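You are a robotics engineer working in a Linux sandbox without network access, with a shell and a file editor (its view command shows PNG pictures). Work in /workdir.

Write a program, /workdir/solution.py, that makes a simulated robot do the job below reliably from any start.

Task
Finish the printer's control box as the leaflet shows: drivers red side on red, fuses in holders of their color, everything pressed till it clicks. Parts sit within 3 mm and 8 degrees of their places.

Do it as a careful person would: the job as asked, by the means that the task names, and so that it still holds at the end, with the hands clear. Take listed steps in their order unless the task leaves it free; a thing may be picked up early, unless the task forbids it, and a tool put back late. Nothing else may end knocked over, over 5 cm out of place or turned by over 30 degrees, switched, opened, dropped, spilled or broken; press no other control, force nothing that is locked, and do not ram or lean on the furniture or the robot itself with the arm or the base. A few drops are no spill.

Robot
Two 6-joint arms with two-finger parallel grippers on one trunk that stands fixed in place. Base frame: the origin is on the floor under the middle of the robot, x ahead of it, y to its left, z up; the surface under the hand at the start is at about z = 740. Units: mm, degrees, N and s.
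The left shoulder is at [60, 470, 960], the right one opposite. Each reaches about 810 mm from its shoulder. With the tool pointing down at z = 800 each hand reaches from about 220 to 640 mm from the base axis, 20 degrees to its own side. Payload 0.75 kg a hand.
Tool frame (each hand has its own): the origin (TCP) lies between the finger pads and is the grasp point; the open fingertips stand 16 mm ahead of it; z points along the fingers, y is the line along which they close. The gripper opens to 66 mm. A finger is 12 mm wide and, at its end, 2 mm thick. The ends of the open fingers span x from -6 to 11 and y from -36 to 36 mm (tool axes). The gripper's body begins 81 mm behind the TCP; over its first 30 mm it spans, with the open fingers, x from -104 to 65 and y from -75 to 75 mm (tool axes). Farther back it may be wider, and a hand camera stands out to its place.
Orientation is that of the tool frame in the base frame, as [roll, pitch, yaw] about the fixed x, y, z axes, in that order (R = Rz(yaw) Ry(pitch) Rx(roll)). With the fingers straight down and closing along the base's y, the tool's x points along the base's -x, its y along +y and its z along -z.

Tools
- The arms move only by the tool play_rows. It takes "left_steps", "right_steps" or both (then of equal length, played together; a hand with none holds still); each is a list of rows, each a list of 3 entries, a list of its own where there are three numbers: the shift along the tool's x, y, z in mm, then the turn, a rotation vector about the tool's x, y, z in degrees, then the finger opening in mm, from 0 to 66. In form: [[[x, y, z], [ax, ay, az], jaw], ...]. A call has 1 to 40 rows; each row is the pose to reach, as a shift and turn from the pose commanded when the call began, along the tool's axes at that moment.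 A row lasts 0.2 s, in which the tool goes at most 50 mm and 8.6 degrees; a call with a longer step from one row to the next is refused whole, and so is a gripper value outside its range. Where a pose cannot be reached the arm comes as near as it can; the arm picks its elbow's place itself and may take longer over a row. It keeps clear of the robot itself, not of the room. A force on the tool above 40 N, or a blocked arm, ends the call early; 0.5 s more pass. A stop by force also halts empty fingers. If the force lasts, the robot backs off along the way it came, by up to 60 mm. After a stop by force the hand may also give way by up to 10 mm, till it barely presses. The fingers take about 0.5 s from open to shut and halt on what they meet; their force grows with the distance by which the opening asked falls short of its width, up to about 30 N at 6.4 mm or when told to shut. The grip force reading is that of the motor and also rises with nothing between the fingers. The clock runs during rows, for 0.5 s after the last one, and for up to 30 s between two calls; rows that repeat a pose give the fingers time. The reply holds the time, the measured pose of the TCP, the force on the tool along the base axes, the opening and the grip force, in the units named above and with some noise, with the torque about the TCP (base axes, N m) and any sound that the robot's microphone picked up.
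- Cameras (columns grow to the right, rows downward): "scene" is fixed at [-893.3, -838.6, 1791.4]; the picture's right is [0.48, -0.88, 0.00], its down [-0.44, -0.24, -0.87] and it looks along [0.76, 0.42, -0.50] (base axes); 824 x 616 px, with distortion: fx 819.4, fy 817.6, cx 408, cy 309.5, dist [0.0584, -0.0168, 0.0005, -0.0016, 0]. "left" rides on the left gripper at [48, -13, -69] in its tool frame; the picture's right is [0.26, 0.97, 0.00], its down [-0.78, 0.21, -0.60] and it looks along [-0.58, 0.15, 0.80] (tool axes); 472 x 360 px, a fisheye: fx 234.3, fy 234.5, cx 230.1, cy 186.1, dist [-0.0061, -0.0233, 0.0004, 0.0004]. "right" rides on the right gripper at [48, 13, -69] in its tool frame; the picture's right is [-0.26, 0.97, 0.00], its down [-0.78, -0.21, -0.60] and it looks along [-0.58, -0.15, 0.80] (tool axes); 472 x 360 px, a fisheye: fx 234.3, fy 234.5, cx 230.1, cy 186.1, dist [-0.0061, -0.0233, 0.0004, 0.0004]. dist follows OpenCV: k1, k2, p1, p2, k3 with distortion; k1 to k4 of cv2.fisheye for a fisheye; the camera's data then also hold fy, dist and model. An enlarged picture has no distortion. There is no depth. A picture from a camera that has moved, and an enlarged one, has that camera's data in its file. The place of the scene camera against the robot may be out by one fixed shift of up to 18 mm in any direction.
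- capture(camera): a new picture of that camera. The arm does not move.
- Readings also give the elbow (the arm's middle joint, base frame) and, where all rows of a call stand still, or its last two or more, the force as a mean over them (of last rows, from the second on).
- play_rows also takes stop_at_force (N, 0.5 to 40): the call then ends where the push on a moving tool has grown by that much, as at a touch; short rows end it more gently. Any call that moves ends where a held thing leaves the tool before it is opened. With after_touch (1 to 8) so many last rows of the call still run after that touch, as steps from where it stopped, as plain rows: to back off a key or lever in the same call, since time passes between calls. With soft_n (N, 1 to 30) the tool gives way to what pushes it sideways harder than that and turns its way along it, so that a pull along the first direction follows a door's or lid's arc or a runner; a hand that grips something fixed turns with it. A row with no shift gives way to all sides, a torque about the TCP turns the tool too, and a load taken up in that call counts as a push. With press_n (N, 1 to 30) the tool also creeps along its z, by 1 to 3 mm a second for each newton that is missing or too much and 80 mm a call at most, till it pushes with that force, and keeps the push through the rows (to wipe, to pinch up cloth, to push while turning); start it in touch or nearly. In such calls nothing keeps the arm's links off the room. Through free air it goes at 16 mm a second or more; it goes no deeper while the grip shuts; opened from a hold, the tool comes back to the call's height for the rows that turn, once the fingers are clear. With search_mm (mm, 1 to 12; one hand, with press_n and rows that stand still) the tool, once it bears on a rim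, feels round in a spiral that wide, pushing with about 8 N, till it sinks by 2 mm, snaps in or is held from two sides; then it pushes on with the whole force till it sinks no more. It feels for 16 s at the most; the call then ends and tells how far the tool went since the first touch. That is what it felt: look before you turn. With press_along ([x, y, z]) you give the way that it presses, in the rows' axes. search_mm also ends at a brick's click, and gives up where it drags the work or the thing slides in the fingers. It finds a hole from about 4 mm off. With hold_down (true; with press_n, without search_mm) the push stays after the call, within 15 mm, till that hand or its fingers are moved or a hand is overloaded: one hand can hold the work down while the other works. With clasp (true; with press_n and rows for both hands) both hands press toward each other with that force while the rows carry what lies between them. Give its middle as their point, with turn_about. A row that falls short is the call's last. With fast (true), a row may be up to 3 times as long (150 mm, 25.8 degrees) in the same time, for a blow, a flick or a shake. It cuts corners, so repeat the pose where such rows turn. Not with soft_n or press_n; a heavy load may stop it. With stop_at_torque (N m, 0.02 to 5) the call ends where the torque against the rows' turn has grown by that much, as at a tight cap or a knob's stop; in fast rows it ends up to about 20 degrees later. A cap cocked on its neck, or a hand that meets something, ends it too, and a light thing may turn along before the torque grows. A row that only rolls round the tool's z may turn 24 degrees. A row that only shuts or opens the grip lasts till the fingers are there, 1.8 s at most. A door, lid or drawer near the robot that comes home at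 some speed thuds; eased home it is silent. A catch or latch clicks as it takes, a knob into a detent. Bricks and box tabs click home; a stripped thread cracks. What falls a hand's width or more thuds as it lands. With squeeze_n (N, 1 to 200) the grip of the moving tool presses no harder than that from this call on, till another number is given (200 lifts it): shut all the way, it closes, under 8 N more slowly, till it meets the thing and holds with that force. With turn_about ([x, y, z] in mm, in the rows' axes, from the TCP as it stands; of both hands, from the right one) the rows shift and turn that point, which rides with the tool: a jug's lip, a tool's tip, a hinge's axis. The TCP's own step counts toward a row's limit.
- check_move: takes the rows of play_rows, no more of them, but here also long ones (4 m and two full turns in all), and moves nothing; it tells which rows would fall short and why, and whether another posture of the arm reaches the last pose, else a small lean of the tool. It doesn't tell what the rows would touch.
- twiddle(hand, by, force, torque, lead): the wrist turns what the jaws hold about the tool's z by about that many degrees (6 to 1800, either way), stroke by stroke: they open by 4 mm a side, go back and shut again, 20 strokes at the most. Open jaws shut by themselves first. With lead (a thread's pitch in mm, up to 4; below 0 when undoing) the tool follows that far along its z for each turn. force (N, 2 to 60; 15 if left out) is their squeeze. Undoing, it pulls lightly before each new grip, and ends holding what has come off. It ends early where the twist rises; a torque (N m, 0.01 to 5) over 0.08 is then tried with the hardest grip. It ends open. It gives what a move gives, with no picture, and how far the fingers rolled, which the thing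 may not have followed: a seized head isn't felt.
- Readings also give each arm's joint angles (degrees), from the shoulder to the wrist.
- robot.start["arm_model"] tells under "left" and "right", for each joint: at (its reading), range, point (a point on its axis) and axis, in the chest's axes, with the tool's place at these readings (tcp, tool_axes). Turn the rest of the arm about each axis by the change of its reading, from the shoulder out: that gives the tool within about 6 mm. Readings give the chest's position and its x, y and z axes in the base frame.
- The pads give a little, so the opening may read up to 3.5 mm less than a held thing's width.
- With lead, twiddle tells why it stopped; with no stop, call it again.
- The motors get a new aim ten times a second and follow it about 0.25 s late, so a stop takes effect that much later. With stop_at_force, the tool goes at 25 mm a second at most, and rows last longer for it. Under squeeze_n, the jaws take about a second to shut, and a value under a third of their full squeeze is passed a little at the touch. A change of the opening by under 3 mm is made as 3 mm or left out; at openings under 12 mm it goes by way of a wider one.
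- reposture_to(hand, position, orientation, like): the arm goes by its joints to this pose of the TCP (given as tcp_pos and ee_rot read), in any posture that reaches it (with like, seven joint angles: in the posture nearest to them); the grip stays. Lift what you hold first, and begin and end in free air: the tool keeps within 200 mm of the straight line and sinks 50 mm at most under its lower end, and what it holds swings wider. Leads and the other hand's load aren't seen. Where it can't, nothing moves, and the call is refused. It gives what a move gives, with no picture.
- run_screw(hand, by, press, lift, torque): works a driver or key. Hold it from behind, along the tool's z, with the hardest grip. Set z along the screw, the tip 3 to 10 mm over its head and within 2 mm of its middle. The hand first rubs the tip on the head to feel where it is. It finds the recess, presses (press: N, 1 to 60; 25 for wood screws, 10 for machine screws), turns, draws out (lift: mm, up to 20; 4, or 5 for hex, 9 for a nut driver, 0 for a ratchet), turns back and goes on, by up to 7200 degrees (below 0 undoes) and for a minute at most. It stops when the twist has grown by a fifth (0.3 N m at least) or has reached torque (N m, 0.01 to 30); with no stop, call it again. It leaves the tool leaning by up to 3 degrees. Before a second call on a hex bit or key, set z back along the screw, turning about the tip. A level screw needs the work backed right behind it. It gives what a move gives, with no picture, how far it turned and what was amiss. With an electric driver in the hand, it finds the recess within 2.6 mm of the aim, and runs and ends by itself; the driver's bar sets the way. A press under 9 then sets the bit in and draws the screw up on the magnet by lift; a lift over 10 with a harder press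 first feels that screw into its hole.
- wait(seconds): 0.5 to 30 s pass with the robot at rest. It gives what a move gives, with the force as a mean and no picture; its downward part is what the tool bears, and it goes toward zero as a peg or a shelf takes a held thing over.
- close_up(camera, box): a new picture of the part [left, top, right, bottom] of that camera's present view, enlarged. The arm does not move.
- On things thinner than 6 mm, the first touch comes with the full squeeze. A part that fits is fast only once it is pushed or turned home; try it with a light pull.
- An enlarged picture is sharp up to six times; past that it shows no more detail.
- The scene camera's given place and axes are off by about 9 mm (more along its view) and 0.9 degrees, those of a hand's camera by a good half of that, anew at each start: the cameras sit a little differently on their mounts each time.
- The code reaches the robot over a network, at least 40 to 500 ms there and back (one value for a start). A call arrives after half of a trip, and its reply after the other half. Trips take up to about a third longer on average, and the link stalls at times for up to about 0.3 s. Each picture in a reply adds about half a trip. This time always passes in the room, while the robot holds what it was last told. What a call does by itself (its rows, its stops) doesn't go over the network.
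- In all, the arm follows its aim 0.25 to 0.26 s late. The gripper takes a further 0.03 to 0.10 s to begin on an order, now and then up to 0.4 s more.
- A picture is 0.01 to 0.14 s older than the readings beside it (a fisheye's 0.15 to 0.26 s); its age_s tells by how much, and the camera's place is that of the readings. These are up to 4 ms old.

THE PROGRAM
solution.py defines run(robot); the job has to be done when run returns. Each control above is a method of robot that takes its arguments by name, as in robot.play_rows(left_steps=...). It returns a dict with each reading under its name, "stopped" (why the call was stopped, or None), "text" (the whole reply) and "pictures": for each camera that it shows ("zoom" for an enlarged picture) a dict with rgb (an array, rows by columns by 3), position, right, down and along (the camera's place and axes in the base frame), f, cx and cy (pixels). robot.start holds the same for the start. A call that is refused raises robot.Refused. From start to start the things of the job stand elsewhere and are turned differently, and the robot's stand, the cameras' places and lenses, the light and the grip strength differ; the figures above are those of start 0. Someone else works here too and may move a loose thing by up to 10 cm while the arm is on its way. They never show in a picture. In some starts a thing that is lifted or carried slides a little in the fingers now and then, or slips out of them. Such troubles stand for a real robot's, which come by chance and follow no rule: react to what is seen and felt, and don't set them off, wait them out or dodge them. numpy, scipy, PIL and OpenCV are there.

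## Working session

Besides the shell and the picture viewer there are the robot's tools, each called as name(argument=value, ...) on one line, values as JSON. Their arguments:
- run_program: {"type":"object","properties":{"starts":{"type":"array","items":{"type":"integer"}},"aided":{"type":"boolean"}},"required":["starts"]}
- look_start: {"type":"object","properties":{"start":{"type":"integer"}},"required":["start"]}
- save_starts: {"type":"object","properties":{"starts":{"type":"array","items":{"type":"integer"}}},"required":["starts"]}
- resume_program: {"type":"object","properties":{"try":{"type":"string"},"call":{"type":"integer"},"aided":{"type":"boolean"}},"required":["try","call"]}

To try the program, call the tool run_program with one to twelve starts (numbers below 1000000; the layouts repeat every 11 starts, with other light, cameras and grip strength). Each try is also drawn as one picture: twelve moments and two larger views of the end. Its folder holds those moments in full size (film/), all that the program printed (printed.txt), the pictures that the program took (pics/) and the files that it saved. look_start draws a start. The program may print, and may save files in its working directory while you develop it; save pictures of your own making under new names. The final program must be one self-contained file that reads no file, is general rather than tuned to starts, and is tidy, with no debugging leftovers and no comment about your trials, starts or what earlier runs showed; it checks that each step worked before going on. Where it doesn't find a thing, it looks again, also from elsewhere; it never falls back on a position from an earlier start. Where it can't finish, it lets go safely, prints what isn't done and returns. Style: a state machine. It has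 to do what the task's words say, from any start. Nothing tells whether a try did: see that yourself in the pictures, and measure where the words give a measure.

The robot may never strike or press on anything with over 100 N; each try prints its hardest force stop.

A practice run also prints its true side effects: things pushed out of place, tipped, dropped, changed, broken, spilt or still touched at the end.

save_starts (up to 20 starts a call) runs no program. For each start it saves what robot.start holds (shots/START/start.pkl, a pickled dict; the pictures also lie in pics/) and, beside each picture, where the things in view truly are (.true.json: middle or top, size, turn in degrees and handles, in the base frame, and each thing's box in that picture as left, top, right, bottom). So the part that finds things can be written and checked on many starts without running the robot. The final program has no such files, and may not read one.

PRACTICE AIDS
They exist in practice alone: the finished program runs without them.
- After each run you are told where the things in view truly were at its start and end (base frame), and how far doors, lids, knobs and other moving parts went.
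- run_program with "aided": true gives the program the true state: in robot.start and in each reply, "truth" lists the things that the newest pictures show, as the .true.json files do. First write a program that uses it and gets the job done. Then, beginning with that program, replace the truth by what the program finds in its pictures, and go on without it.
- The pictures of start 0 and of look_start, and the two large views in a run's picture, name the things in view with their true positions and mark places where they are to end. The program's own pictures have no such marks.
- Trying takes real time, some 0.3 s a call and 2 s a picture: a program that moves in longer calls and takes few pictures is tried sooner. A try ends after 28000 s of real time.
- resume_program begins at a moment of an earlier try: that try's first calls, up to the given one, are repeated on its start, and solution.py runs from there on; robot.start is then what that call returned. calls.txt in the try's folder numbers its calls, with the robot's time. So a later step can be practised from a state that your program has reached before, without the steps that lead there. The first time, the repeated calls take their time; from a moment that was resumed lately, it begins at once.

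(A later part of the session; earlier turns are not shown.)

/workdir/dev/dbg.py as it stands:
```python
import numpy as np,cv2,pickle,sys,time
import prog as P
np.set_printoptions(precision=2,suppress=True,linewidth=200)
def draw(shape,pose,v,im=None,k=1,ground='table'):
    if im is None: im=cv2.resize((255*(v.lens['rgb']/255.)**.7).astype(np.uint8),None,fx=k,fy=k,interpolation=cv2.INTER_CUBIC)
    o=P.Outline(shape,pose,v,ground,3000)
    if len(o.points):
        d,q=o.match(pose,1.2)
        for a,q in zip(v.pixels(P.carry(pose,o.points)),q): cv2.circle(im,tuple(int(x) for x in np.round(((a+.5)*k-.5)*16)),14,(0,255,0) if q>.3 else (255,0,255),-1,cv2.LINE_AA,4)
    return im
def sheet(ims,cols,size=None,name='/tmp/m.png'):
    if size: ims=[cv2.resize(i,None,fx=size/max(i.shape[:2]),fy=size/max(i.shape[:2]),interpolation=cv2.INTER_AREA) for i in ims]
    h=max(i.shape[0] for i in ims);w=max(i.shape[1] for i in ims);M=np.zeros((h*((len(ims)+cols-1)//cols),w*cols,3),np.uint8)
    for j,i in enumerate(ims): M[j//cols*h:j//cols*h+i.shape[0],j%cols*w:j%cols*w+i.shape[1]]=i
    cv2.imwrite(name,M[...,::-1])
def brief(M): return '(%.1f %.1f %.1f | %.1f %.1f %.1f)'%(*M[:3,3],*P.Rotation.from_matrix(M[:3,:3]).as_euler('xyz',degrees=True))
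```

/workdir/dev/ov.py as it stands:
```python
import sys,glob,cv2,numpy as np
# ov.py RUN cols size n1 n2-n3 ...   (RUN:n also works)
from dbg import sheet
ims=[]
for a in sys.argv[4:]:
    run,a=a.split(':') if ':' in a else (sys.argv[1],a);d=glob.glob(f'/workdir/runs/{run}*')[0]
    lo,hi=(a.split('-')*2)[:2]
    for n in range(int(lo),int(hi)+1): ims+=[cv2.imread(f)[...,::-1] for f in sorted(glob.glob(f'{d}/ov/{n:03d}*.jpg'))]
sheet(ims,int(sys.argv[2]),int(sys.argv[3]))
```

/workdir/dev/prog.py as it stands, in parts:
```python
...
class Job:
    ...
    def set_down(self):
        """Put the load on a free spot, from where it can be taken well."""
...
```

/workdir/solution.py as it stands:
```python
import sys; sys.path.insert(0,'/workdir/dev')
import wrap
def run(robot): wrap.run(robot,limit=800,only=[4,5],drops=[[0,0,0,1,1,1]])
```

```bash
cd /workdir
awk '/INJECT drop red/{n++} n>=1' runs/044_start99/log.txt | grep -v "glide\|look_out\|^CHOOSE\|^PLAN\|^RECOVER\|TRUE stepper" | cut -c1-150 | head -60
```

```text
   INJECT drop red fuse [4.3 8.9] z 20
   TRUE red fuse [ 455. -145.  793.] yaw 87.0 tilt 47
!! align: the right hand has lost the red fuse
SEARCH c92 t240 real471
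   #24 c95 inspect BOX+ 0.73 (487.4 -204.2 739.8 | 0.2 -0.0 87.9)
   #25 c96 identify FUSEr 0.64 (466.9 -135.9 794.1 | -9.6 -85.4 97.2)
   #26 c96 identify FUSEr 0.71 (466.7 -145.7 789.1 | 2.4 -30.1 -94.4)
   plan right move red fuse (466.8 -143.7 789.6 | -177.9 0.0 -93.1) tilt 2 skew 0 w 18.4 32.4 slide None
PICK c96 t250 real498
   #27 c98 inspect FUSEr 0.65 (467.1 -146.0 790.9 | 3.9 -36.3 -95.7)
   #28 c98 identify FUSEr 0.60 (467.1 -135.2 794.4 | 7.0 -84.5 81.4)
   #29 c98 identify FUSEr 0.68 (467.0 -146.5 791.2 | 3.2 -46.5 -95.4)
   line_up c103 right miss [-0.9  0.7 -0.6  0.   0.  -0.2]
   TRUE red fuse [ 454. -145.  793.] yaw 88.0 tilt 47
   close_on c105 right miss [ 1.2  0.1  0.9 -0.1  0.1 -0. ] w 21.8 F [3.5 2.7 6.6] op 32
   TRUE control box [ 468. -210.  789.] yaw 91.0 tilt 4
   TRUE red fuse [ 445. -153.  802.] yaw 91.0 tilt 43
   TRUE menu knob [ 399. -233.  749.] yaw -63.0 tilt 0
   TRUE control box [ 468. -209.  786.] yaw 92.0 tilt 2
   TRUE red fuse [ 443. -151.  797.] yaw 92.0 tilt 45
   TRUE control box [ 468. -208.  784.] yaw 92.0 tilt 0
   TRUE red fuse [ 443. -150.  793.] yaw 92.0 tilt 47
   lift 39.7
!! pick: the red fuse does not come up
SEARCH c110 t290 real576
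   #30 c112 inspect BOX+ 0.37 (481.3 -207.4 738.1 | 0.7 -0.7 90.0)
   #31 c112 identify BOX+ 0.73 (479.8 -207.4 740.1 | 0.2 -0.2 92.0)
   #32 c112 identify BOX+ 0.73 (479.8 -207.4 740.1 | 0.2 -0.2 92.0)
   #33 c113 identify FUSEr 0.60 (454.4 -141.4 795.4 | -109.0 -88.1 -159.6)
   #34 c113 identify FUSEr 0.76 (454.7 -152.7 792.1 | -1.5 46.7 90.5)
   plan right move red fuse (454.6 -149.8 791.9 | -179.0 0.0 -88.5) tilt 1 skew 0 w 18.4 32.4 slide None
PICK c113 t294 real594
   #35 c115 inspect FUSEr 0.74 (455.7 -151.6 791.2 | -2.3 46.7 89.6)
   line_up c119 right miss [-0.   0.8  0.9  0.1  0.  -0.4]
   TRUE menu knob [ 398. -233.  749.] yaw -63.0 tilt 0
   close_on c121 right miss [-1.2  0.2  0.8  0.1  0.1  0.2] w 22.6 F [3.2 2.7 5.6] op 32
   TRUE control box [ 463. -215.  792.] yaw 95.0 tilt 6
   TRUE red fuse [ 436. -160.  806.] yaw 95.0 tilt 41
   TRUE menu knob [ 395. -234.  749.] yaw -66.0 tilt 0
   #36 c123 measure_hold FUSEr 0.50 (448.2 -160.9 803.2 | 0.3 43.8 95.6)
   measure_hold (3.3 -0.3 1.6 | 179.3 -41.7 176.3) w 22.6
   lift 14.5
SET_DOWN c123 t321 real646
   TRUE control box [ 443. -273.  784.] yaw 122.0 tilt 0
   TRUE red fuse [ 520. -365.  807.] yaw 123.0 tilt 10
   TRUE box cover [ 559. -393.  768.] yaw 28.0 tilt 0
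   TRUE menu knob [ 329. -278.  749.] yaw -68.0 tilt 0
   #37 c125 measure_hold FUSEr 0.48 (531.8 -364.4 803.8 | 3.4 -0.9 129.0)
   measure_hold (-1.6 -0.4 0.0 | -177.6 -41.2 174.8) w 17.7
   TRUE red fuse [ 527. -363.  787.] yaw 124.0 tilt 10
   TRUE box cover [ 566. -393.  768.] yaw 28.0 tilt 0
   TRUE red fuse [ 528. -362.  788.] yaw 123.0 tilt 11
   c128 stopped stopped in row 7 (right hand): the force on the tool passed its limit at 41 N (the readings are from after the stop); the commanded po
   line_up failed c128 right miss [-17.1  -3.4 -18.3   1.6  -1.3   0.1]
!! set_down: the right hand stopped: stopped in row 7 (right hand): the force on the tool passed its limit at 41 N (the readings are from after the st
   #38 c131 measure_hold FUSEr 0.24 (540.1 -360.8 783.7 | 1.6 -1.6 129.0)
   measure_hold (-1.6 -0.4 0.0 | -177.6 -41.2 174.8) w 17.4
SET_DOWN c131 t340 real713
   TRUE red fuse [ 516. -367.  793.] yaw 122.0 tilt 10
   TRUE box cover [ 560. -394.  768.] yaw 28.0 tilt 0
```

```bash
cd /workdir && sed -n 60,223p src/b_shapes.py
```

```text
                beside += [(base + i, base + j) for j in (count, count + 1, (i - 1) % count)]
                smooth += [False, False, count > 8]
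        self.normal, self.offset, self.first, self.paint = map(np.array, (normals, offsets, first, paints))
        self.edges, self.beside, self.smooth = map(np.array, (edges, beside, smooth))
        self.solid = np.repeat(np.arange(len(first)), np.diff(first + [len(normals)]))
        self.corners = self.edges[:, 0]
        self.middle = (self.corners.min(0) + self.corners.max(0)) / 2
        self.radius = length(self.corners - self.middle).max()
        self.large = self.radius > 80
        along = [np.linspace(a, b, 2 + int(length(b - a) / self.radius * 5)) for a, b in self.edges]
        points = np.concatenate(along)
        self.points = points[np.unique((points / self.radius * 12).round(), axis=0, return_index=True)[1]]

    def distance(self, pose, hull):
        """How far, at the least, each ball of a hull stays outside the shape."""
        points = carry(inverse(pose), hull[:, :3])
        apart = length(points - self.middle) - self.radius
        near = apart - hull[:, 3] < 60
        if near.any():
            apart[near] = np.maximum.reduceat(points[near] @ self.normal.T - self.offset, self.first, 1).min(1)
        return apart - hull[:, 3]

    def cast(self, pose, eye, rays):
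        """For unit rays from the eye: how far each goes till it meets the shape, and which face."""
        eye, rays = carry(inverse(pose), eye), rays @ pose[:3, :3]
        depth, face = np.full(len(rays), np.inf), np.zeros(len(rays), int)
        near = np.flatnonzero(length(np.cross(rays, self.middle - eye)) < self.radius)
        for batch in np.array_split(near, 1 + len(near) // 2000) if len(near) else ():
            slope = (rays[batch] @ self.normal.T).astype(np.float32)
            slope[slope == 0] = 1e-9
            reach = (self.offset - self.normal @ eye).astype(np.float32) / slope
            enter = np.where(slope < 0, reach, -np.inf)
            inside = np.maximum.reduceat(enter, self.first, 1)
            outside = np.minimum.reduceat(np.where(slope > 0, reach, np.inf), self.first, 1)
            inside[(inside > outside) | (inside < 0)] = np.inf
            depth[batch] = inside.min(1)
            face[batch] = np.where(self.solid == inside.argmin(1)[:, None], enter, -np.inf).argmax(1)
        return depth, face


def cast(scene, eye, rays, ground="table"):
    """Distance to, and paint of, what each ray meets first in a list of (shape, pose)."""
    depth, paint = np.full(len(rays), np.inf), np.full(len(rays), PAINT[ground])
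    for shape, pose in scene:
        reach, face = shape.cast(pose, eye, rays)
        nearer = reach < depth
        depth[nearer], paint[nearer] = reach[nearer], shape.paint[face[nearer]]
    return depth, paint


def solid_hull(shape, pose):
    return np.c_[carry(pose, shape.points), np.zeros(len(shape.points))]


def clearance(hull, scene):
    """How far a hull, given as points with radii, stays from a list of (shape, pose)."""
    return min(shape.distance(pose, hull).min() for shape, pose in scene)


def block(x, y, width, depth, heights, paint, taper=0.0):
    square = np.array([(-1, -1), (1, -1), (1, 1), (-1, 1)])
    rings = [square * (width / 2 - inset, depth / 2 - inset) + (x, y) for inset in (0, taper)]
    return np.array([np.c_[ring, [z] * 4] for ring, z in zip(rings, heights)], float), paint


def drum(x, y, radii, heights, paint, sides=24):
    angle = np.arange(sides) * 2 * np.pi / sides
    rings = [np.c_[x + r * np.cos(angle), y + r * np.sin(angle), [z] * sides] for r, z in zip(radii, heights)]
    return np.array(rings), paint


@functools.lru_cache
def fingers(opening, pad=0.0):
    """Both fingers in the hand's frame, whose origin lies between their very ends."""
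    def ring(side, x, y, z):
        x, y = (x[0] - pad, x[1] + pad), side * (opening / 2 + np.array([y[0] - pad, y[1] + pad]))
        return [(x[0], y[0], z), (x[1], y[0], z), (x[1], y[1], z), (x[0], y[1], z)]

    solids = []
    for side in (1, -1):
        tip = [ring(side, (-19.6, 12.8), (4.0, 19.4), -40), ring(side, (-5, 5), (-0.1, 1.6), pad)]
        root = [ring(side, (-40, 22), (3, 32), -76), ring(side, (-21, 14), (3, 21), -38)]
        solids += [(np.array(tip, float), "black"), (np.array(root, float), "hidden")]
    return Shape(solids)


@functools.lru_cache
def gripper(opening, outward):
    """The fingers with the camera, the body and the wrist behind them."""
    return Shape(fingers(opening).solids + [
        block(45, -13 * outward, 32, 36, (-100, -72), "hidden"),
        block(-22, 0, 170, 150, (-160, -97), "hidden"),
        drum(0, 0, (50, 50), (-260, -160), "hidden", 8),
    ])


# The box, its origin on the table under its middle. Each part's own origin lies where it seats.
DRIVER_SEATS = [(x, 22, 55.24) for x in (-63, -35, -7, 21)]
FUSE_SEATS = {"red": (47, 22, 55.73), "yellow": (69, 22, 55.73)}
COVER_SEAT = (0, 0, 40)
SHAFT, SHAFT_TOP = (60, -31), 88
BOARD_TOP, COVER_TOP = 47, 78

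# What stands on the board, as the arguments of block().
FITTINGS = [
    *((x + side, y, 4.15, 22.3, (BOARD_TOP, z), paint)
      for x, y, z in DRIVER_SEATS for side, paint in ((-6.35, "red"), (6.35, "black"))),
    *((x, 49.3, 12.3, 5.7, (BOARD_TOP, 51.5), "white") for x, _, _ in DRIVER_SEATS),
    *((x, y, 8.8, 22.76, (BOARD_TOP, z), paint) for paint, (x, y, z) in FUSE_SEATS.items()),
    (-33, -31, 53.6, 23.6, (BOARD_TOP, 56.6), "black"),
    (20, -32, 16, 16, (BOARD_TOP, 48.5), "black"),
    (*SHAFT, 11, 11, (BOARD_TOP, 54), "grey"),
]
BOX = Shape([
    block(0, 0, 140, 80, (0, 5), "hidden"),
    block(0, 0, 174, 114, (5, 38), "slate"),
    block(0, 0, 186, 126, (38, 40), "grey"),
    block(0, 0, 179, 119, (40, 44.5), "grey"),
    block(0, 0, 179, 119, (44.5, 46.8), "grey", 2.5),
    block(0, 0, 172.4, 112.6, (46, 46.9), "black"),
    block(0, 0, 168, 108, (46, BOARD_TOP), "green"),
    block(-33, -31, 46.4, 16.2, (56, 56.7), "navy"),
    drum(*SHAFT, (3, 3), (54, SHAFT_TOP), "grey", 12),
    *(block(*fitting) for fitting in FITTINGS),
])
COVER = Shape([
    block(0, 0, 186, 126, (0, 38), "teal"),
    block(0, 3, 69, 30, (38, 56), "teal"),
    block(-33, -31, 48, 19, (37, 38.1), "grey"),
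    drum(*SHAFT, (4.5, 4.5), (37, 38.1), "black", 16),
    *(block(7 * i, 3, 2.5, 18, (55, 56.1), "black") for i in range(-4, 5)),
])
DRIVER = Shape([
    *(block(x, 0, 2.5, 20.3, z, paint)
      for x, paint in ((-6.35, "red"), (6.35, "black")) for z in ((0, 2.5), (4.1, 4.5))),
    block(0, 0, 15.2, 20.4, (2.5, 4.1), "white"),
    block(0, 0, 9, 14, (4.65, 6), "grey"),
    block(0, 0, 8, 13.9, (6, 17.05), "black"),
    *(block(x, 0, 1, 14, (6, 17.1), "grey") for x in (-4, -2, 0, 2, 4)),
    *(block(x, (i - 3.5) * 2.54, 0.6, 0.6, (-5.5, 0), "gold") for x in (-6.35, 6.35) for i in range(8)),
])
FUSES = {
    paint: Shape([
        block(0, 0, 4.9, 18.4, (0, 10.7), paint),
        block(0, 0, 5.9, 19.1, (10.7, 12.6), paint),
        *(block(0, y, 0.65, 5.4, (-6.6, 0), "grey") for y in (-4.8, 4.8)),
        *(block(0, y, 2, 2, (12, 12.65), "grey") for y in (-7.1, 7.1)),
    ])
    for paint in FUSE_SEATS
}
KNOB = Shape([
    drum(0, 0, (12.1, 12.2), (0, 14.5), "orange"),
    drum(0, 0, (12.2, 11.0), (14.5, 18), "orange"),
    drum(0, 0, (3.2, 3.2), (-0.1, 1), "black", 12),
])
RACK = Shape([block(0, 0, 90, 40, (0, 3), "white"), *(block(x, 0, 9, 23, (3, 12), "white") for x in (-22, 22))])
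FOREARM_SHAPE = Shape([block(150, 0, 380, 90, (-45, 45), "hidden")])

# What is fixed: the table, the robot's own stand, and the far end of the table with the leaflet.
TABLE_TOP = Shape([block(500, 0, 3000, 3000, (TABLE - 300, TABLE), "table")]), shift()
STAND = Shape([block(-200, 0, 760, 1400, (770, 833), "hidden")]), shift()
FAR_END = Shape([block(200, 0, 400, 2000, (0, 600), "hidden")]), shift(725, 0, TABLE) @ turn(y=15)
```

```bash
cd /workdir && for s in 90 92 93 100; do echo == $s; grep -B4 "can't be got at" runs/044_start$s/log.txt | grep "identify\|inspect\|^PLAN" | awk '!/PLAN/{a[n++%3]=$0} /PLAN/{k++; if(k==1||k==2||k==10||k==11){for(i=0;i<3;i++)print a[i]; print}}' | cut -c1-110; grep "TRUE.*fuse" runs/044_start$s/log.txt | tail -1; done; for s in 94 98; do echo == $s; awk '/INJECT drop/{n++} n>=('$s'==94?5:2)' runs/044_start$s/log.txt | grep -v "glide\|look_out\|^CHOOSE\|^PLAN\|^RECOVER\|TRUE stepper\|line_up\|lift\|^SEARCH" | awk '!/identify/ || $5>0.4' | cut -c1-130 | head -48; done
```

```text
== 90
   #37 c134 inspect BOX+ 0.79 (429.3 -31.3 740.3 | 0.0 -0.3 -102.9)
   #38 c135 identify FUSEr 0.78 (406.8 -54.7 786.7 | -42.0 -89.4 118.8)

PLAN c135 t350 real747
   #40 c139 identify FUSEr 0.81 (406.9 -55.0 786.5 | -59.0 -88.1 135.6)
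   #38 c135 identify FUSEr 0.78 (406.8 -54.7 786.7 | -42.0 -89.4 118.8)
   #39 c138 inspect BOX+ 0.78 (429.3 -31.2 740.5 | 0.0 -0.3 -102.9)
PLAN c139 t368 real785
   TRUE yellow fuse [ 432. -106.  842.] yaw -102.0 tilt 2
== 92
   #25 c97 inspect BOX+ 0.77 (391.9 -145.3 740.3 | 0.1 0.3 -3.8)
   #26 c98 identify FUSEr 0.86 (442.1 -158.5 787.0 | -7.4 -89.6 31.2)

PLAN c98 t250 real503
   #28 c102 identify FUSEr 0.86 (442.5 -158.3 787.2 | 2.1 -89.7 21.7)
   #26 c98 identify FUSEr 0.86 (442.1 -158.5 787.0 | -7.4 -89.6 31.2)
   #27 c101 inspect BOX+ 0.77 (392.1 -145.0 740.4 | 0.1 0.2 -3.8)
PLAN c102 t267 real543
   #64 c228 identify FUSEy 0.36 (443.6 -128.6 800.5 | -1.8 -2.7 3.9)
   #65 c228 identify FUSEy 0.74 (452.6 -129.9 791.1 | -48.9 -45.9 -5.8)
   #42 c130 identify FUSEr 0.85 (442.5 -158.3 786.8 | -18.4 -89.8 42.5)
PLAN c228 t670 real1380
   #68 c232 identify FUSEy 0.75 (453.0 -130.7 789.9 | -49.3 -46.1 -5.3)
   #65 c228 identify FUSEy 0.74 (452.6 -129.9 791.1 | -48.9 -45.9 -5.8)
   #67 c232 identify FUSEy 0.45 (449.6 -126.9 789.1 | -1.0 -0.4 179.8)
PLAN c232 t686 real1411
   TRUE yellow fuse [ 449. -167.  792.] yaw 16.0 tilt 86
== 93
   #48 c196 inspect BOX+ 0.81 (395.7 152.5 740.6 | 0.2 -0.1 -98.6)
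   #49 c197 identify FUSEr 0.84 (367.3 108.9 785.9 | 13.5 -88.1 -129.4)

PLAN c197 t460 real980
   #51 c201 identify FUSEr 0.83 (367.6 108.7 785.8 | 4.5 -88.2 -120.4)
   #49 c197 identify FUSEr 0.84 (367.3 108.9 785.9 | 13.5 -88.1 -129.4)
   #50 c200 inspect BOX+ 0.82 (395.6 152.4 740.5 | 0.1 -0.1 -98.5)
PLAN c201 t476 real1015
   #77 c298 identify FUSEy 0.86 (639.2 9.6 741.7 | 5.7 -89.0 -47.5)
   #75 c288 inspect BOX+ 0.77 (394.6 152.4 741.0 | -0.0 0.0 -98.5)
   #76 c293 identify FUSEy 0.80 (638.7 10.8 740.9 | -63.9 -88.2 21.6)
PLAN c298 t770 real1542
   #77 c298 identify FUSEy 0.86 (639.2 9.6 741.7 | 5.7 -89.0 -47.5)
   #78 c302 identify FUSEy 0.82 (640.4 9.3 741.4 | -14.7 -89.1 -27.2)
   #76 c293 identify FUSEy 0.80 (638.7 10.8 740.9 | -63.9 -88.2 21.6)
PLAN c302 t776 real1556
   TRUE yellow fuse [637.  12. 743.] yaw -42.0 tilt 88
== 100
   #124 c506 inspect BOX+ 0.74 (395.7 -30.4 740.0 | 0.1 -0.0 88.6)
   #125 c507 identify FUSEy 0.83 (399.4 20.5 785.9 | -2.2 -86.6 -83.9)

PLAN c507 t1466 real2353
   #128 c511 identify FUSEy 0.82 (401.1 19.7 786.3 | 8.6 84.8 103.0)
   #125 c507 identify FUSEy 0.83 (399.4 20.5 785.9 | -2.2 -86.6 -83.9)
   #127 c511 identify FUSEy 0.82 (401.4 20.1 785.7 | 10.1 -86.5 -96.7)
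PLAN c511 t1484 real2383
   TRUE yellow fuse [397.  24. 789.] yaw 94.0 tilt 88
== 94
   INJECT drop yellow fuse [-2.5  1. ] z 16
   TRUE yellow fuse [450. -83. 796.] yaw 146.0 tilt 180
!! align: the right hand has lost the yellow fuse
   #101 c376 inspect BOX+ 0.78 (389.3 -73.4 740.6 | -0.3 -0.1 -35.4)
   #102 c377 identify FUSEy 0.52 (451.4 -84.8 795.3 | 179.9 -0.1 145.0)
   #104 c382 inspect BOX+ 0.73 (388.8 -73.5 740.7 | -0.3 0.3 -35.5)
!! Not found: yellow fuse.
   #106 c440 inspect BOX+ 0.78 (389.5 -73.3 740.6 | -0.4 -0.1 -35.4)
   #107 c441 identify FUSEy 0.56 (450.8 -84.6 795.2 | -179.8 0.6 144.7)
   #108 c441 identify FUSEy 0.49 (448.1 -89.6 792.8 | 51.8 11.7 143.8)
   plan right move yellow fuse (450.8 -84.7 788.2 | -179.8 0.0 144.7) tilt 0 skew 0 w 18.4 32.4 slide None
PICK c441 t1088 real2025
   #109 c443 inspect FUSEy 0.45 (450.0 -85.7 798.2 | -179.2 0.4 144.8)
   #111 c443 identify FUSEy 0.47 (450.0 -85.7 797.5 | 172.3 -19.6 -35.6)
   close_on c450 right miss [ 0.1 -1.2  0.   0.3  0.1  0.1] w 22.2 F [1.9 1.9 5.9] op 32
   TRUE control box [385. -79. 784.] yaw -40.0 tilt 0
   TRUE red fuse [435. -93. 798.] yaw 139.0 tilt 1
   TRUE yellow fuse [447. -90. 818.] yaw 144.0 tilt 177
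   #112 c452 measure_hold FUSEy 0.34 (446.6 -92.5 819.7 | -178.5 3.7 143.4)
   measure_hold (0.6 -0.5 -4.8 | -1.5 -4.0 1.3) w 17.2
SET_DOWN c452 t1120 real2064
   TRUE yellow fuse [276.  64. 804.] yaw 133.0 tilt 179
   #113 c454 measure_hold FUSEy 0.57 (276.6 61.2 805.8 | -179.6 -1.1 131.9)
   measure_hold (0.8 -0.5 -5.9 | -1.9 -2.5 1.0) w 17.2
   TRUE yellow fuse [278.  66. 763.] yaw 133.0 tilt 179
   TRUE yellow fuse [277.  65. 750.] yaw 133.0 tilt 179
   #114 c461 inspect FUSEy 0.56 (274.9 60.1 752.3 | 179.6 1.6 131.1)
   #115 c461 identify FUSEy 0.56 (274.9 60.1 752.4 | 179.6 1.7 131.0)
   plan right move yellow fuse (274.7 60.3 745.4 | 179.6 -8.0 131.1) tilt 8 skew 0 w 18.4 32.4 slide None
PICK c461 t1138 real2092
   #116 c463 inspect FUSEy 0.64 (275.2 59.8 752.1 | 179.4 0.9 130.8)
   #117 c463 identify FUSEy 0.64 (275.2 59.9 752.2 | -179.4 -0.9 -49.2)
   close_on c470 right miss [ 2.5  2.  -0.7 -0.4  0.6  0.1] w 17.2 F [0.2 0.6 4.2] op 32
   TRUE yellow fuse [273.  54. 770.] yaw 131.0 tilt 179
   TRUE yellow fuse [273.  55. 770.] yaw 131.0 tilt 179
   #118 c472 measure_hold FUSEy 0.41 (272.7 51.9 770.8 | -179.1 0.7 130.5)
   measure_hold (-2.2 -0.5 -5.5 | -0.4 -8.1 0.1) w 17.2
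SET_DOWN c472 t1160 real2111
   TRUE yellow fuse [259.  58. 803.] yaw 179.0 tilt 179
   #119 c474 measure_hold FUSEy 0.61 (259.5 56.5 805.1 | -179.5 -0.1 178.3)
   measure_hold (-2.0 -0.4 -5.8 | -0.8 -8.2 -0.0) w 17.2
   TRUE yellow fuse [255.  60. 761.] yaw 180.0 tilt 180
   TRUE yellow fuse [256.  62. 750.] yaw 180.0 tilt 179
   TRUE yellow fuse [256.  63. 750.] yaw -180.0 tilt 179
   TRUE yellow fuse [256.  61. 750.] yaw 180.0 tilt 180
   #120 c481 inspect FUSEy 0.67 (256.6 59.4 752.3 | 179.7 0.3 179.2)
   #121 c481 identify FUSEy 0.67 (256.6 59.4 752.3 | -179.7 -0.3 -0.8)
   plan right move yellow fuse (256.2 59.5 745.3 | 179.7 -8.0 179.2) tilt 8 skew 0 w 18.4 32.4 slide None
== 98
   INJECT drop red fuse [-8.5 -0.9] z 9
   TRUE red fuse [408.  -1. 750.] yaw 20.0 tilt 180
!! align: the right hand has lost the red fuse
   #42 c152 inspect BOX+ 0.77 (424.7 -221.1 741.1 | 0.3 0.0 16.0)
   #44 c156 identify FUSEr 0.62 (402.0 -1.0 751.8 | 179.6 0.8 21.0)
   plan left pass red fuse (403.8 -0.4 745.5 | -179.5 40.0 -158.6) tilt 40 skew 0 w 18.4 32.4 slide None
PICK c156 t409 real869
   #45 c159 inspect FUSEr 0.32 (403.3 -0.4 752.4 | 179.7 -0.3 20.9)
!! pick: the red fuse is not where it was
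   #47 c164 identify FUSEr 0.62 (403.3 -0.1 751.5 | 179.5 0.1 -159.2)
   plan left pass red fuse (405.1 0.6 745.2 | 179.4 40.0 -159.6) tilt 40 skew 0 w 18.4 32.4 slide None
PICK c164 t435 real918
   #48 c167 inspect FUSEr 0.34 (403.2 -0.7 752.2 | -179.6 0.3 -159.4)
!! pick: the red fuse is not where it was
   #51 c174 inspect BOX+ 0.76 (425.3 -221.2 740.8 | 0.1 0.2 15.9)
   #52 c175 identify FUSEr 0.48 (494.1 -269.4 743.5 | -3.9 -87.8 109.9)
   #53 c175 identify FUSEr 0.47 (491.1 -270.4 743.3 | 50.8 79.5 -23.3)
   plan right move red fuse (494.8 -271.7 744.1 | 179.8 -32.0 106.1) tilt 32 skew 0 w 18.4 32.4 slide None
PICK c175 t466 real982
   #54 c177 inspect FUSEr 0.32 (485.6 -264.2 748.4 | 20.7 -87.3 87.2)
!! pick: the red fuse is not where it was
   #57 c181 inspect BOX+ 0.74 (424.9 -220.9 740.8 | 0.1 0.0 16.0)
   #58 c182 identify FUSEr 0.43 (482.4 -270.1 785.0 | -8.1 -87.9 114.3)
   #59 c182 identify FUSEr 0.44 (482.3 -270.3 785.9 | 49.8 82.2 -24.3)
   #60 c185 identify FUSEr 0.44 (493.6 -272.7 742.9 | -6.0 -87.4 112.6)
   #61 c185 identify FUSEr 0.41 (483.3 -271.0 790.5 | -51.9 -53.1 155.0)
   plan right move red fuse (494.4 -275.4 743.0 | -179.7 24.0 -73.3) tilt 24 skew 0 w 18.4 32.4 slide None
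PICK c185 t504 real1055
   #62 c187 inspect FUSEr 0.41 (489.1 -262.3 749.8 | 15.5 -84.8 93.8)
!! pick: the red fuse is not where it was
   #65 c190 inspect BOX+ 0.77 (425.0 -221.2 741.0 | 0.4 0.2 16.0)
   #69 c197 inspect BOX+ 0.75 (423.0 -221.8 739.7 | -0.1 0.1 15.9)
   #70 c205 identify FUSEr 0.75 (403.7 -0.9 752.2 | 179.7 -0.1 -159.0)
   plan left pass red fuse (405.5 -0.2 747.4 | 179.5 40.0 -159.3) tilt 40 skew 0 w 18.4 32.4 slide None
PICK c205 t562 real1173
   #71 c208 inspect FUSEr 0.31 (403.4 -0.5 752.2 | -179.7 0.4 -159.1)
!! pick: the red fuse is not where it was
   #73 c213 identify FUSEr 0.70 (403.5 -1.5 752.4 | 179.5 -0.0 20.5)
   plan left pass red fuse (405.3 -0.9 747.6 | -179.4 40.0 -159.1) tilt 40 skew 0 w 18.4 32.4 slide None
PICK c213 t586 real1213
   #74 c216 inspect FUSEr 0.34 (403.3 -0.9 752.5 | 179.5 -0.6 20.3)
!! pick: the red fuse is not where it was
   #76 c221 identify FUSEr 0.66 (403.7 -1.3 751.7 | -179.7 0.2 -159.2)
   plan left pass red fuse (405.5 -0.6 746.9 | -179.6 40.0 -159.0) tilt 40 skew 0 w 18.4 32.4 slide None
PICK c221 t611 real1254
   #77 c224 inspect FUSEr 0.30 (402.9 -0.8 752.6 | -179.3 0.8 -160.2)
!! pick: the red fuse is not where it was
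   #79 c229 identify FUSEr 0.63 (403.6 -0.5 751.2 | 179.6 -0.0 -159.2)
```

```bash
cd /workdir/dev && python3 ov.py 044_start98 4 380 44 45 48 52 && cp /tmp/m.png /tmp/a.png && python3 ov.py 044_start94 4 380 102 109 114 116 && python3 -c "
import cv2,numpy as np
cv2.imwrite('/tmp/m.png',np.vstack([cv2.imread('/tmp/a.png'),cv2.imread('/tmp/m.png')]))"; cd ..; for s in 95 98; do echo == $s; grep -n "TRUE control box\|close_on\|lift\|^!!\|plan " runs/044_start$s/log.txt | awk '/TRUE control/{if($0~/yaw/){k++; if(k<8){print p2; print p1; print}}} {p2=p1;p1=$0}' | uniq | cut -c1-140 | head -24; done
```

```text
== 95
365:   plan left move yellow fuse (470.6 171.5 791.0 | -178.1 0.0 167.6) tilt 2 skew 12 w 18.4 36.4 slide None
374:   close_on c638 left miss [ 0.  -0.8  1.5  0.1 -0.2 -0.1] w 22.3 F [ 1.3 -1.9  4.5] op 32
375:   TRUE control box [526. 174. 792.] yaw 156.0 tilt 6
379:   lift 14.3
381:   TRUE control box [336.   2. 788.] yaw -112.0 tilt 3
387:!! set_down: the box has come in the way
393:   TRUE control box [315.  84. 784.] yaw -128.0 tilt 0
== 98
71:   plan right move red fuse (467.0 -184.2 792.2 | -179.5 0.0 -164.8) tilt 1 skew 0 w 18.4 32.4 slide None
81:   close_on c104 right miss [ 0.6  0.6  0.2  0.1 -0.2 -0.2] w 22.3 F [-3.2 -2.   2.6] op 32
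82:   TRUE control box [ 431. -219.  791.] yaw 15.0 tilt 5
87:   lift 12.6
89:   TRUE control box [ 430. -220.  784.] yaw 16.0 tilt 0
288:   plan right move yellow fuse (476.8 -186.0 797.2 | 178.6 0.0 -163.3) tilt 1 skew 0 w 18.4 32.4 slide None
297:   close_on c274 right miss [-0.3  0.5  0.9 -0.2 -0.2  0.2] w 22.3 F [1.9 1.7 5. ] op 32
298:   TRUE control box [ 423. -224.  791.] yaw 15.0 tilt 6
302:   lift 14.7
304:   TRUE control box [299.  54. 790.] yaw -59.0 tilt 6
313:!! set_down: the box has come in the way
320:   TRUE control box [285. -73. 784.] yaw -81.0 tilt 0
```

View /tmp/m.png

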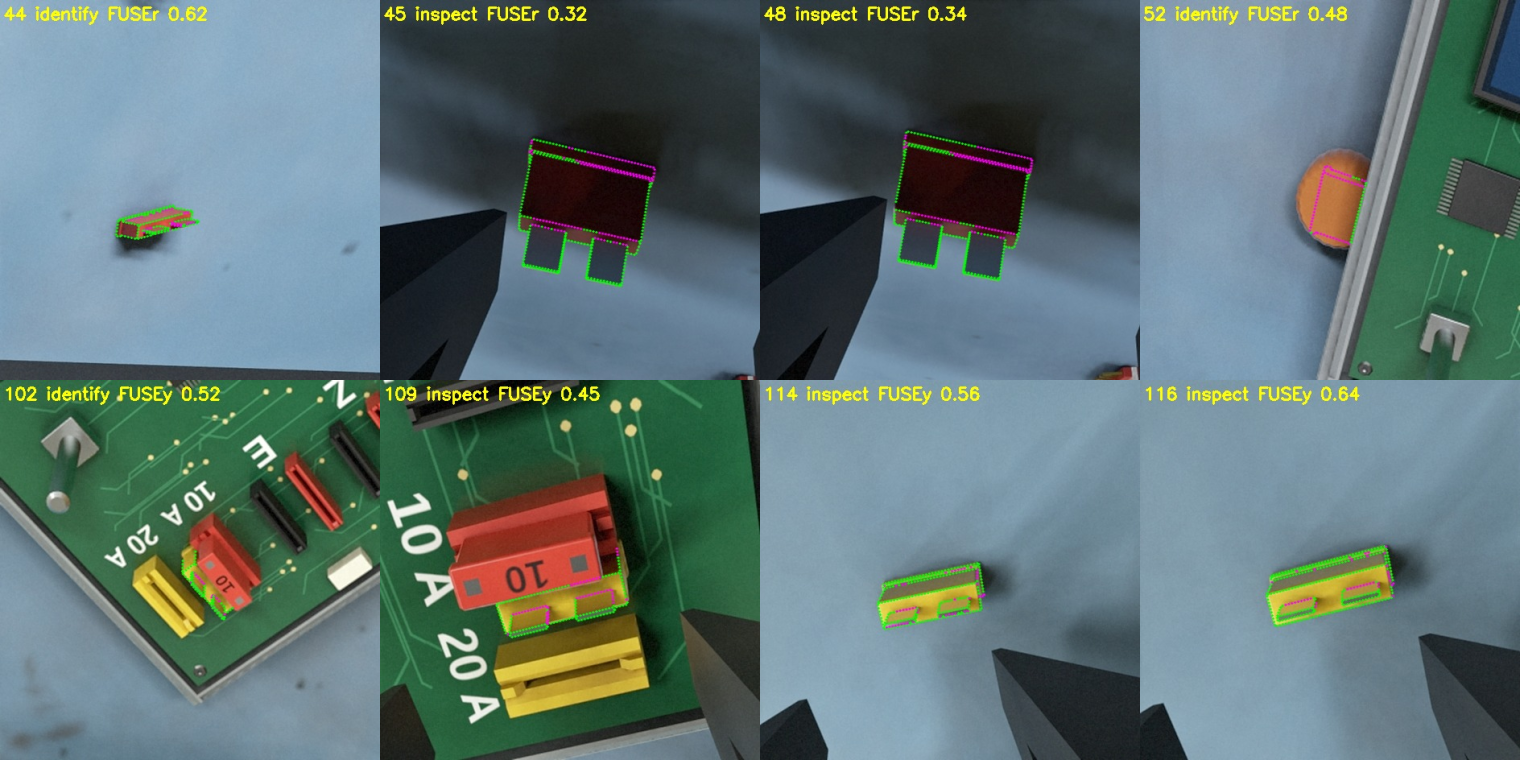

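```bash
cd /workdir; ls; ls src; wc -l src/*; cat build.sh; cat dev/mk.sh
```

```text
build.sh
data
dev
marks
pics
runs
shots
solution.py
solution_039.py
src
src_031
src_036
src_037
src_038
src_039
start0
__pycache__
a_geometry.py
b_shapes.py
c_vision.py
d_arm.py
e_bench.py
f_plan.py
g_job.py
      0 src/__pycache__
     78 src/a_geometry.py
    223 src/b_shapes.py
    290 src/c_vision.py
    301 src/d_arm.py
    174 src/e_bench.py
    333 src/f_plan.py
    623 src/g_job.py
   2022 total
#!/bin/bash
# concatenates src into dev/prog.py (importable); with "final" also into solution.py
cd /workdir; cat src/[a-z]_*.py > dev/prog.py
[ "$1" = final ] && cp dev/prog.py solution.py
exit 0
#!/bin/bash
# dev/mk.sh "<args of wrap.run>" : builds and writes a dev solution.py
cd /workdir; ./build.sh; (cd dev; python3 -c "import prog") || exit 1
printf "import sys; sys.path.insert(0,'/workdir/dev')\nimport wrap\ndef run(robot): wrap.run(robot,$1)\n" > solution.pywc: src/__pycache__: Is a directory
```

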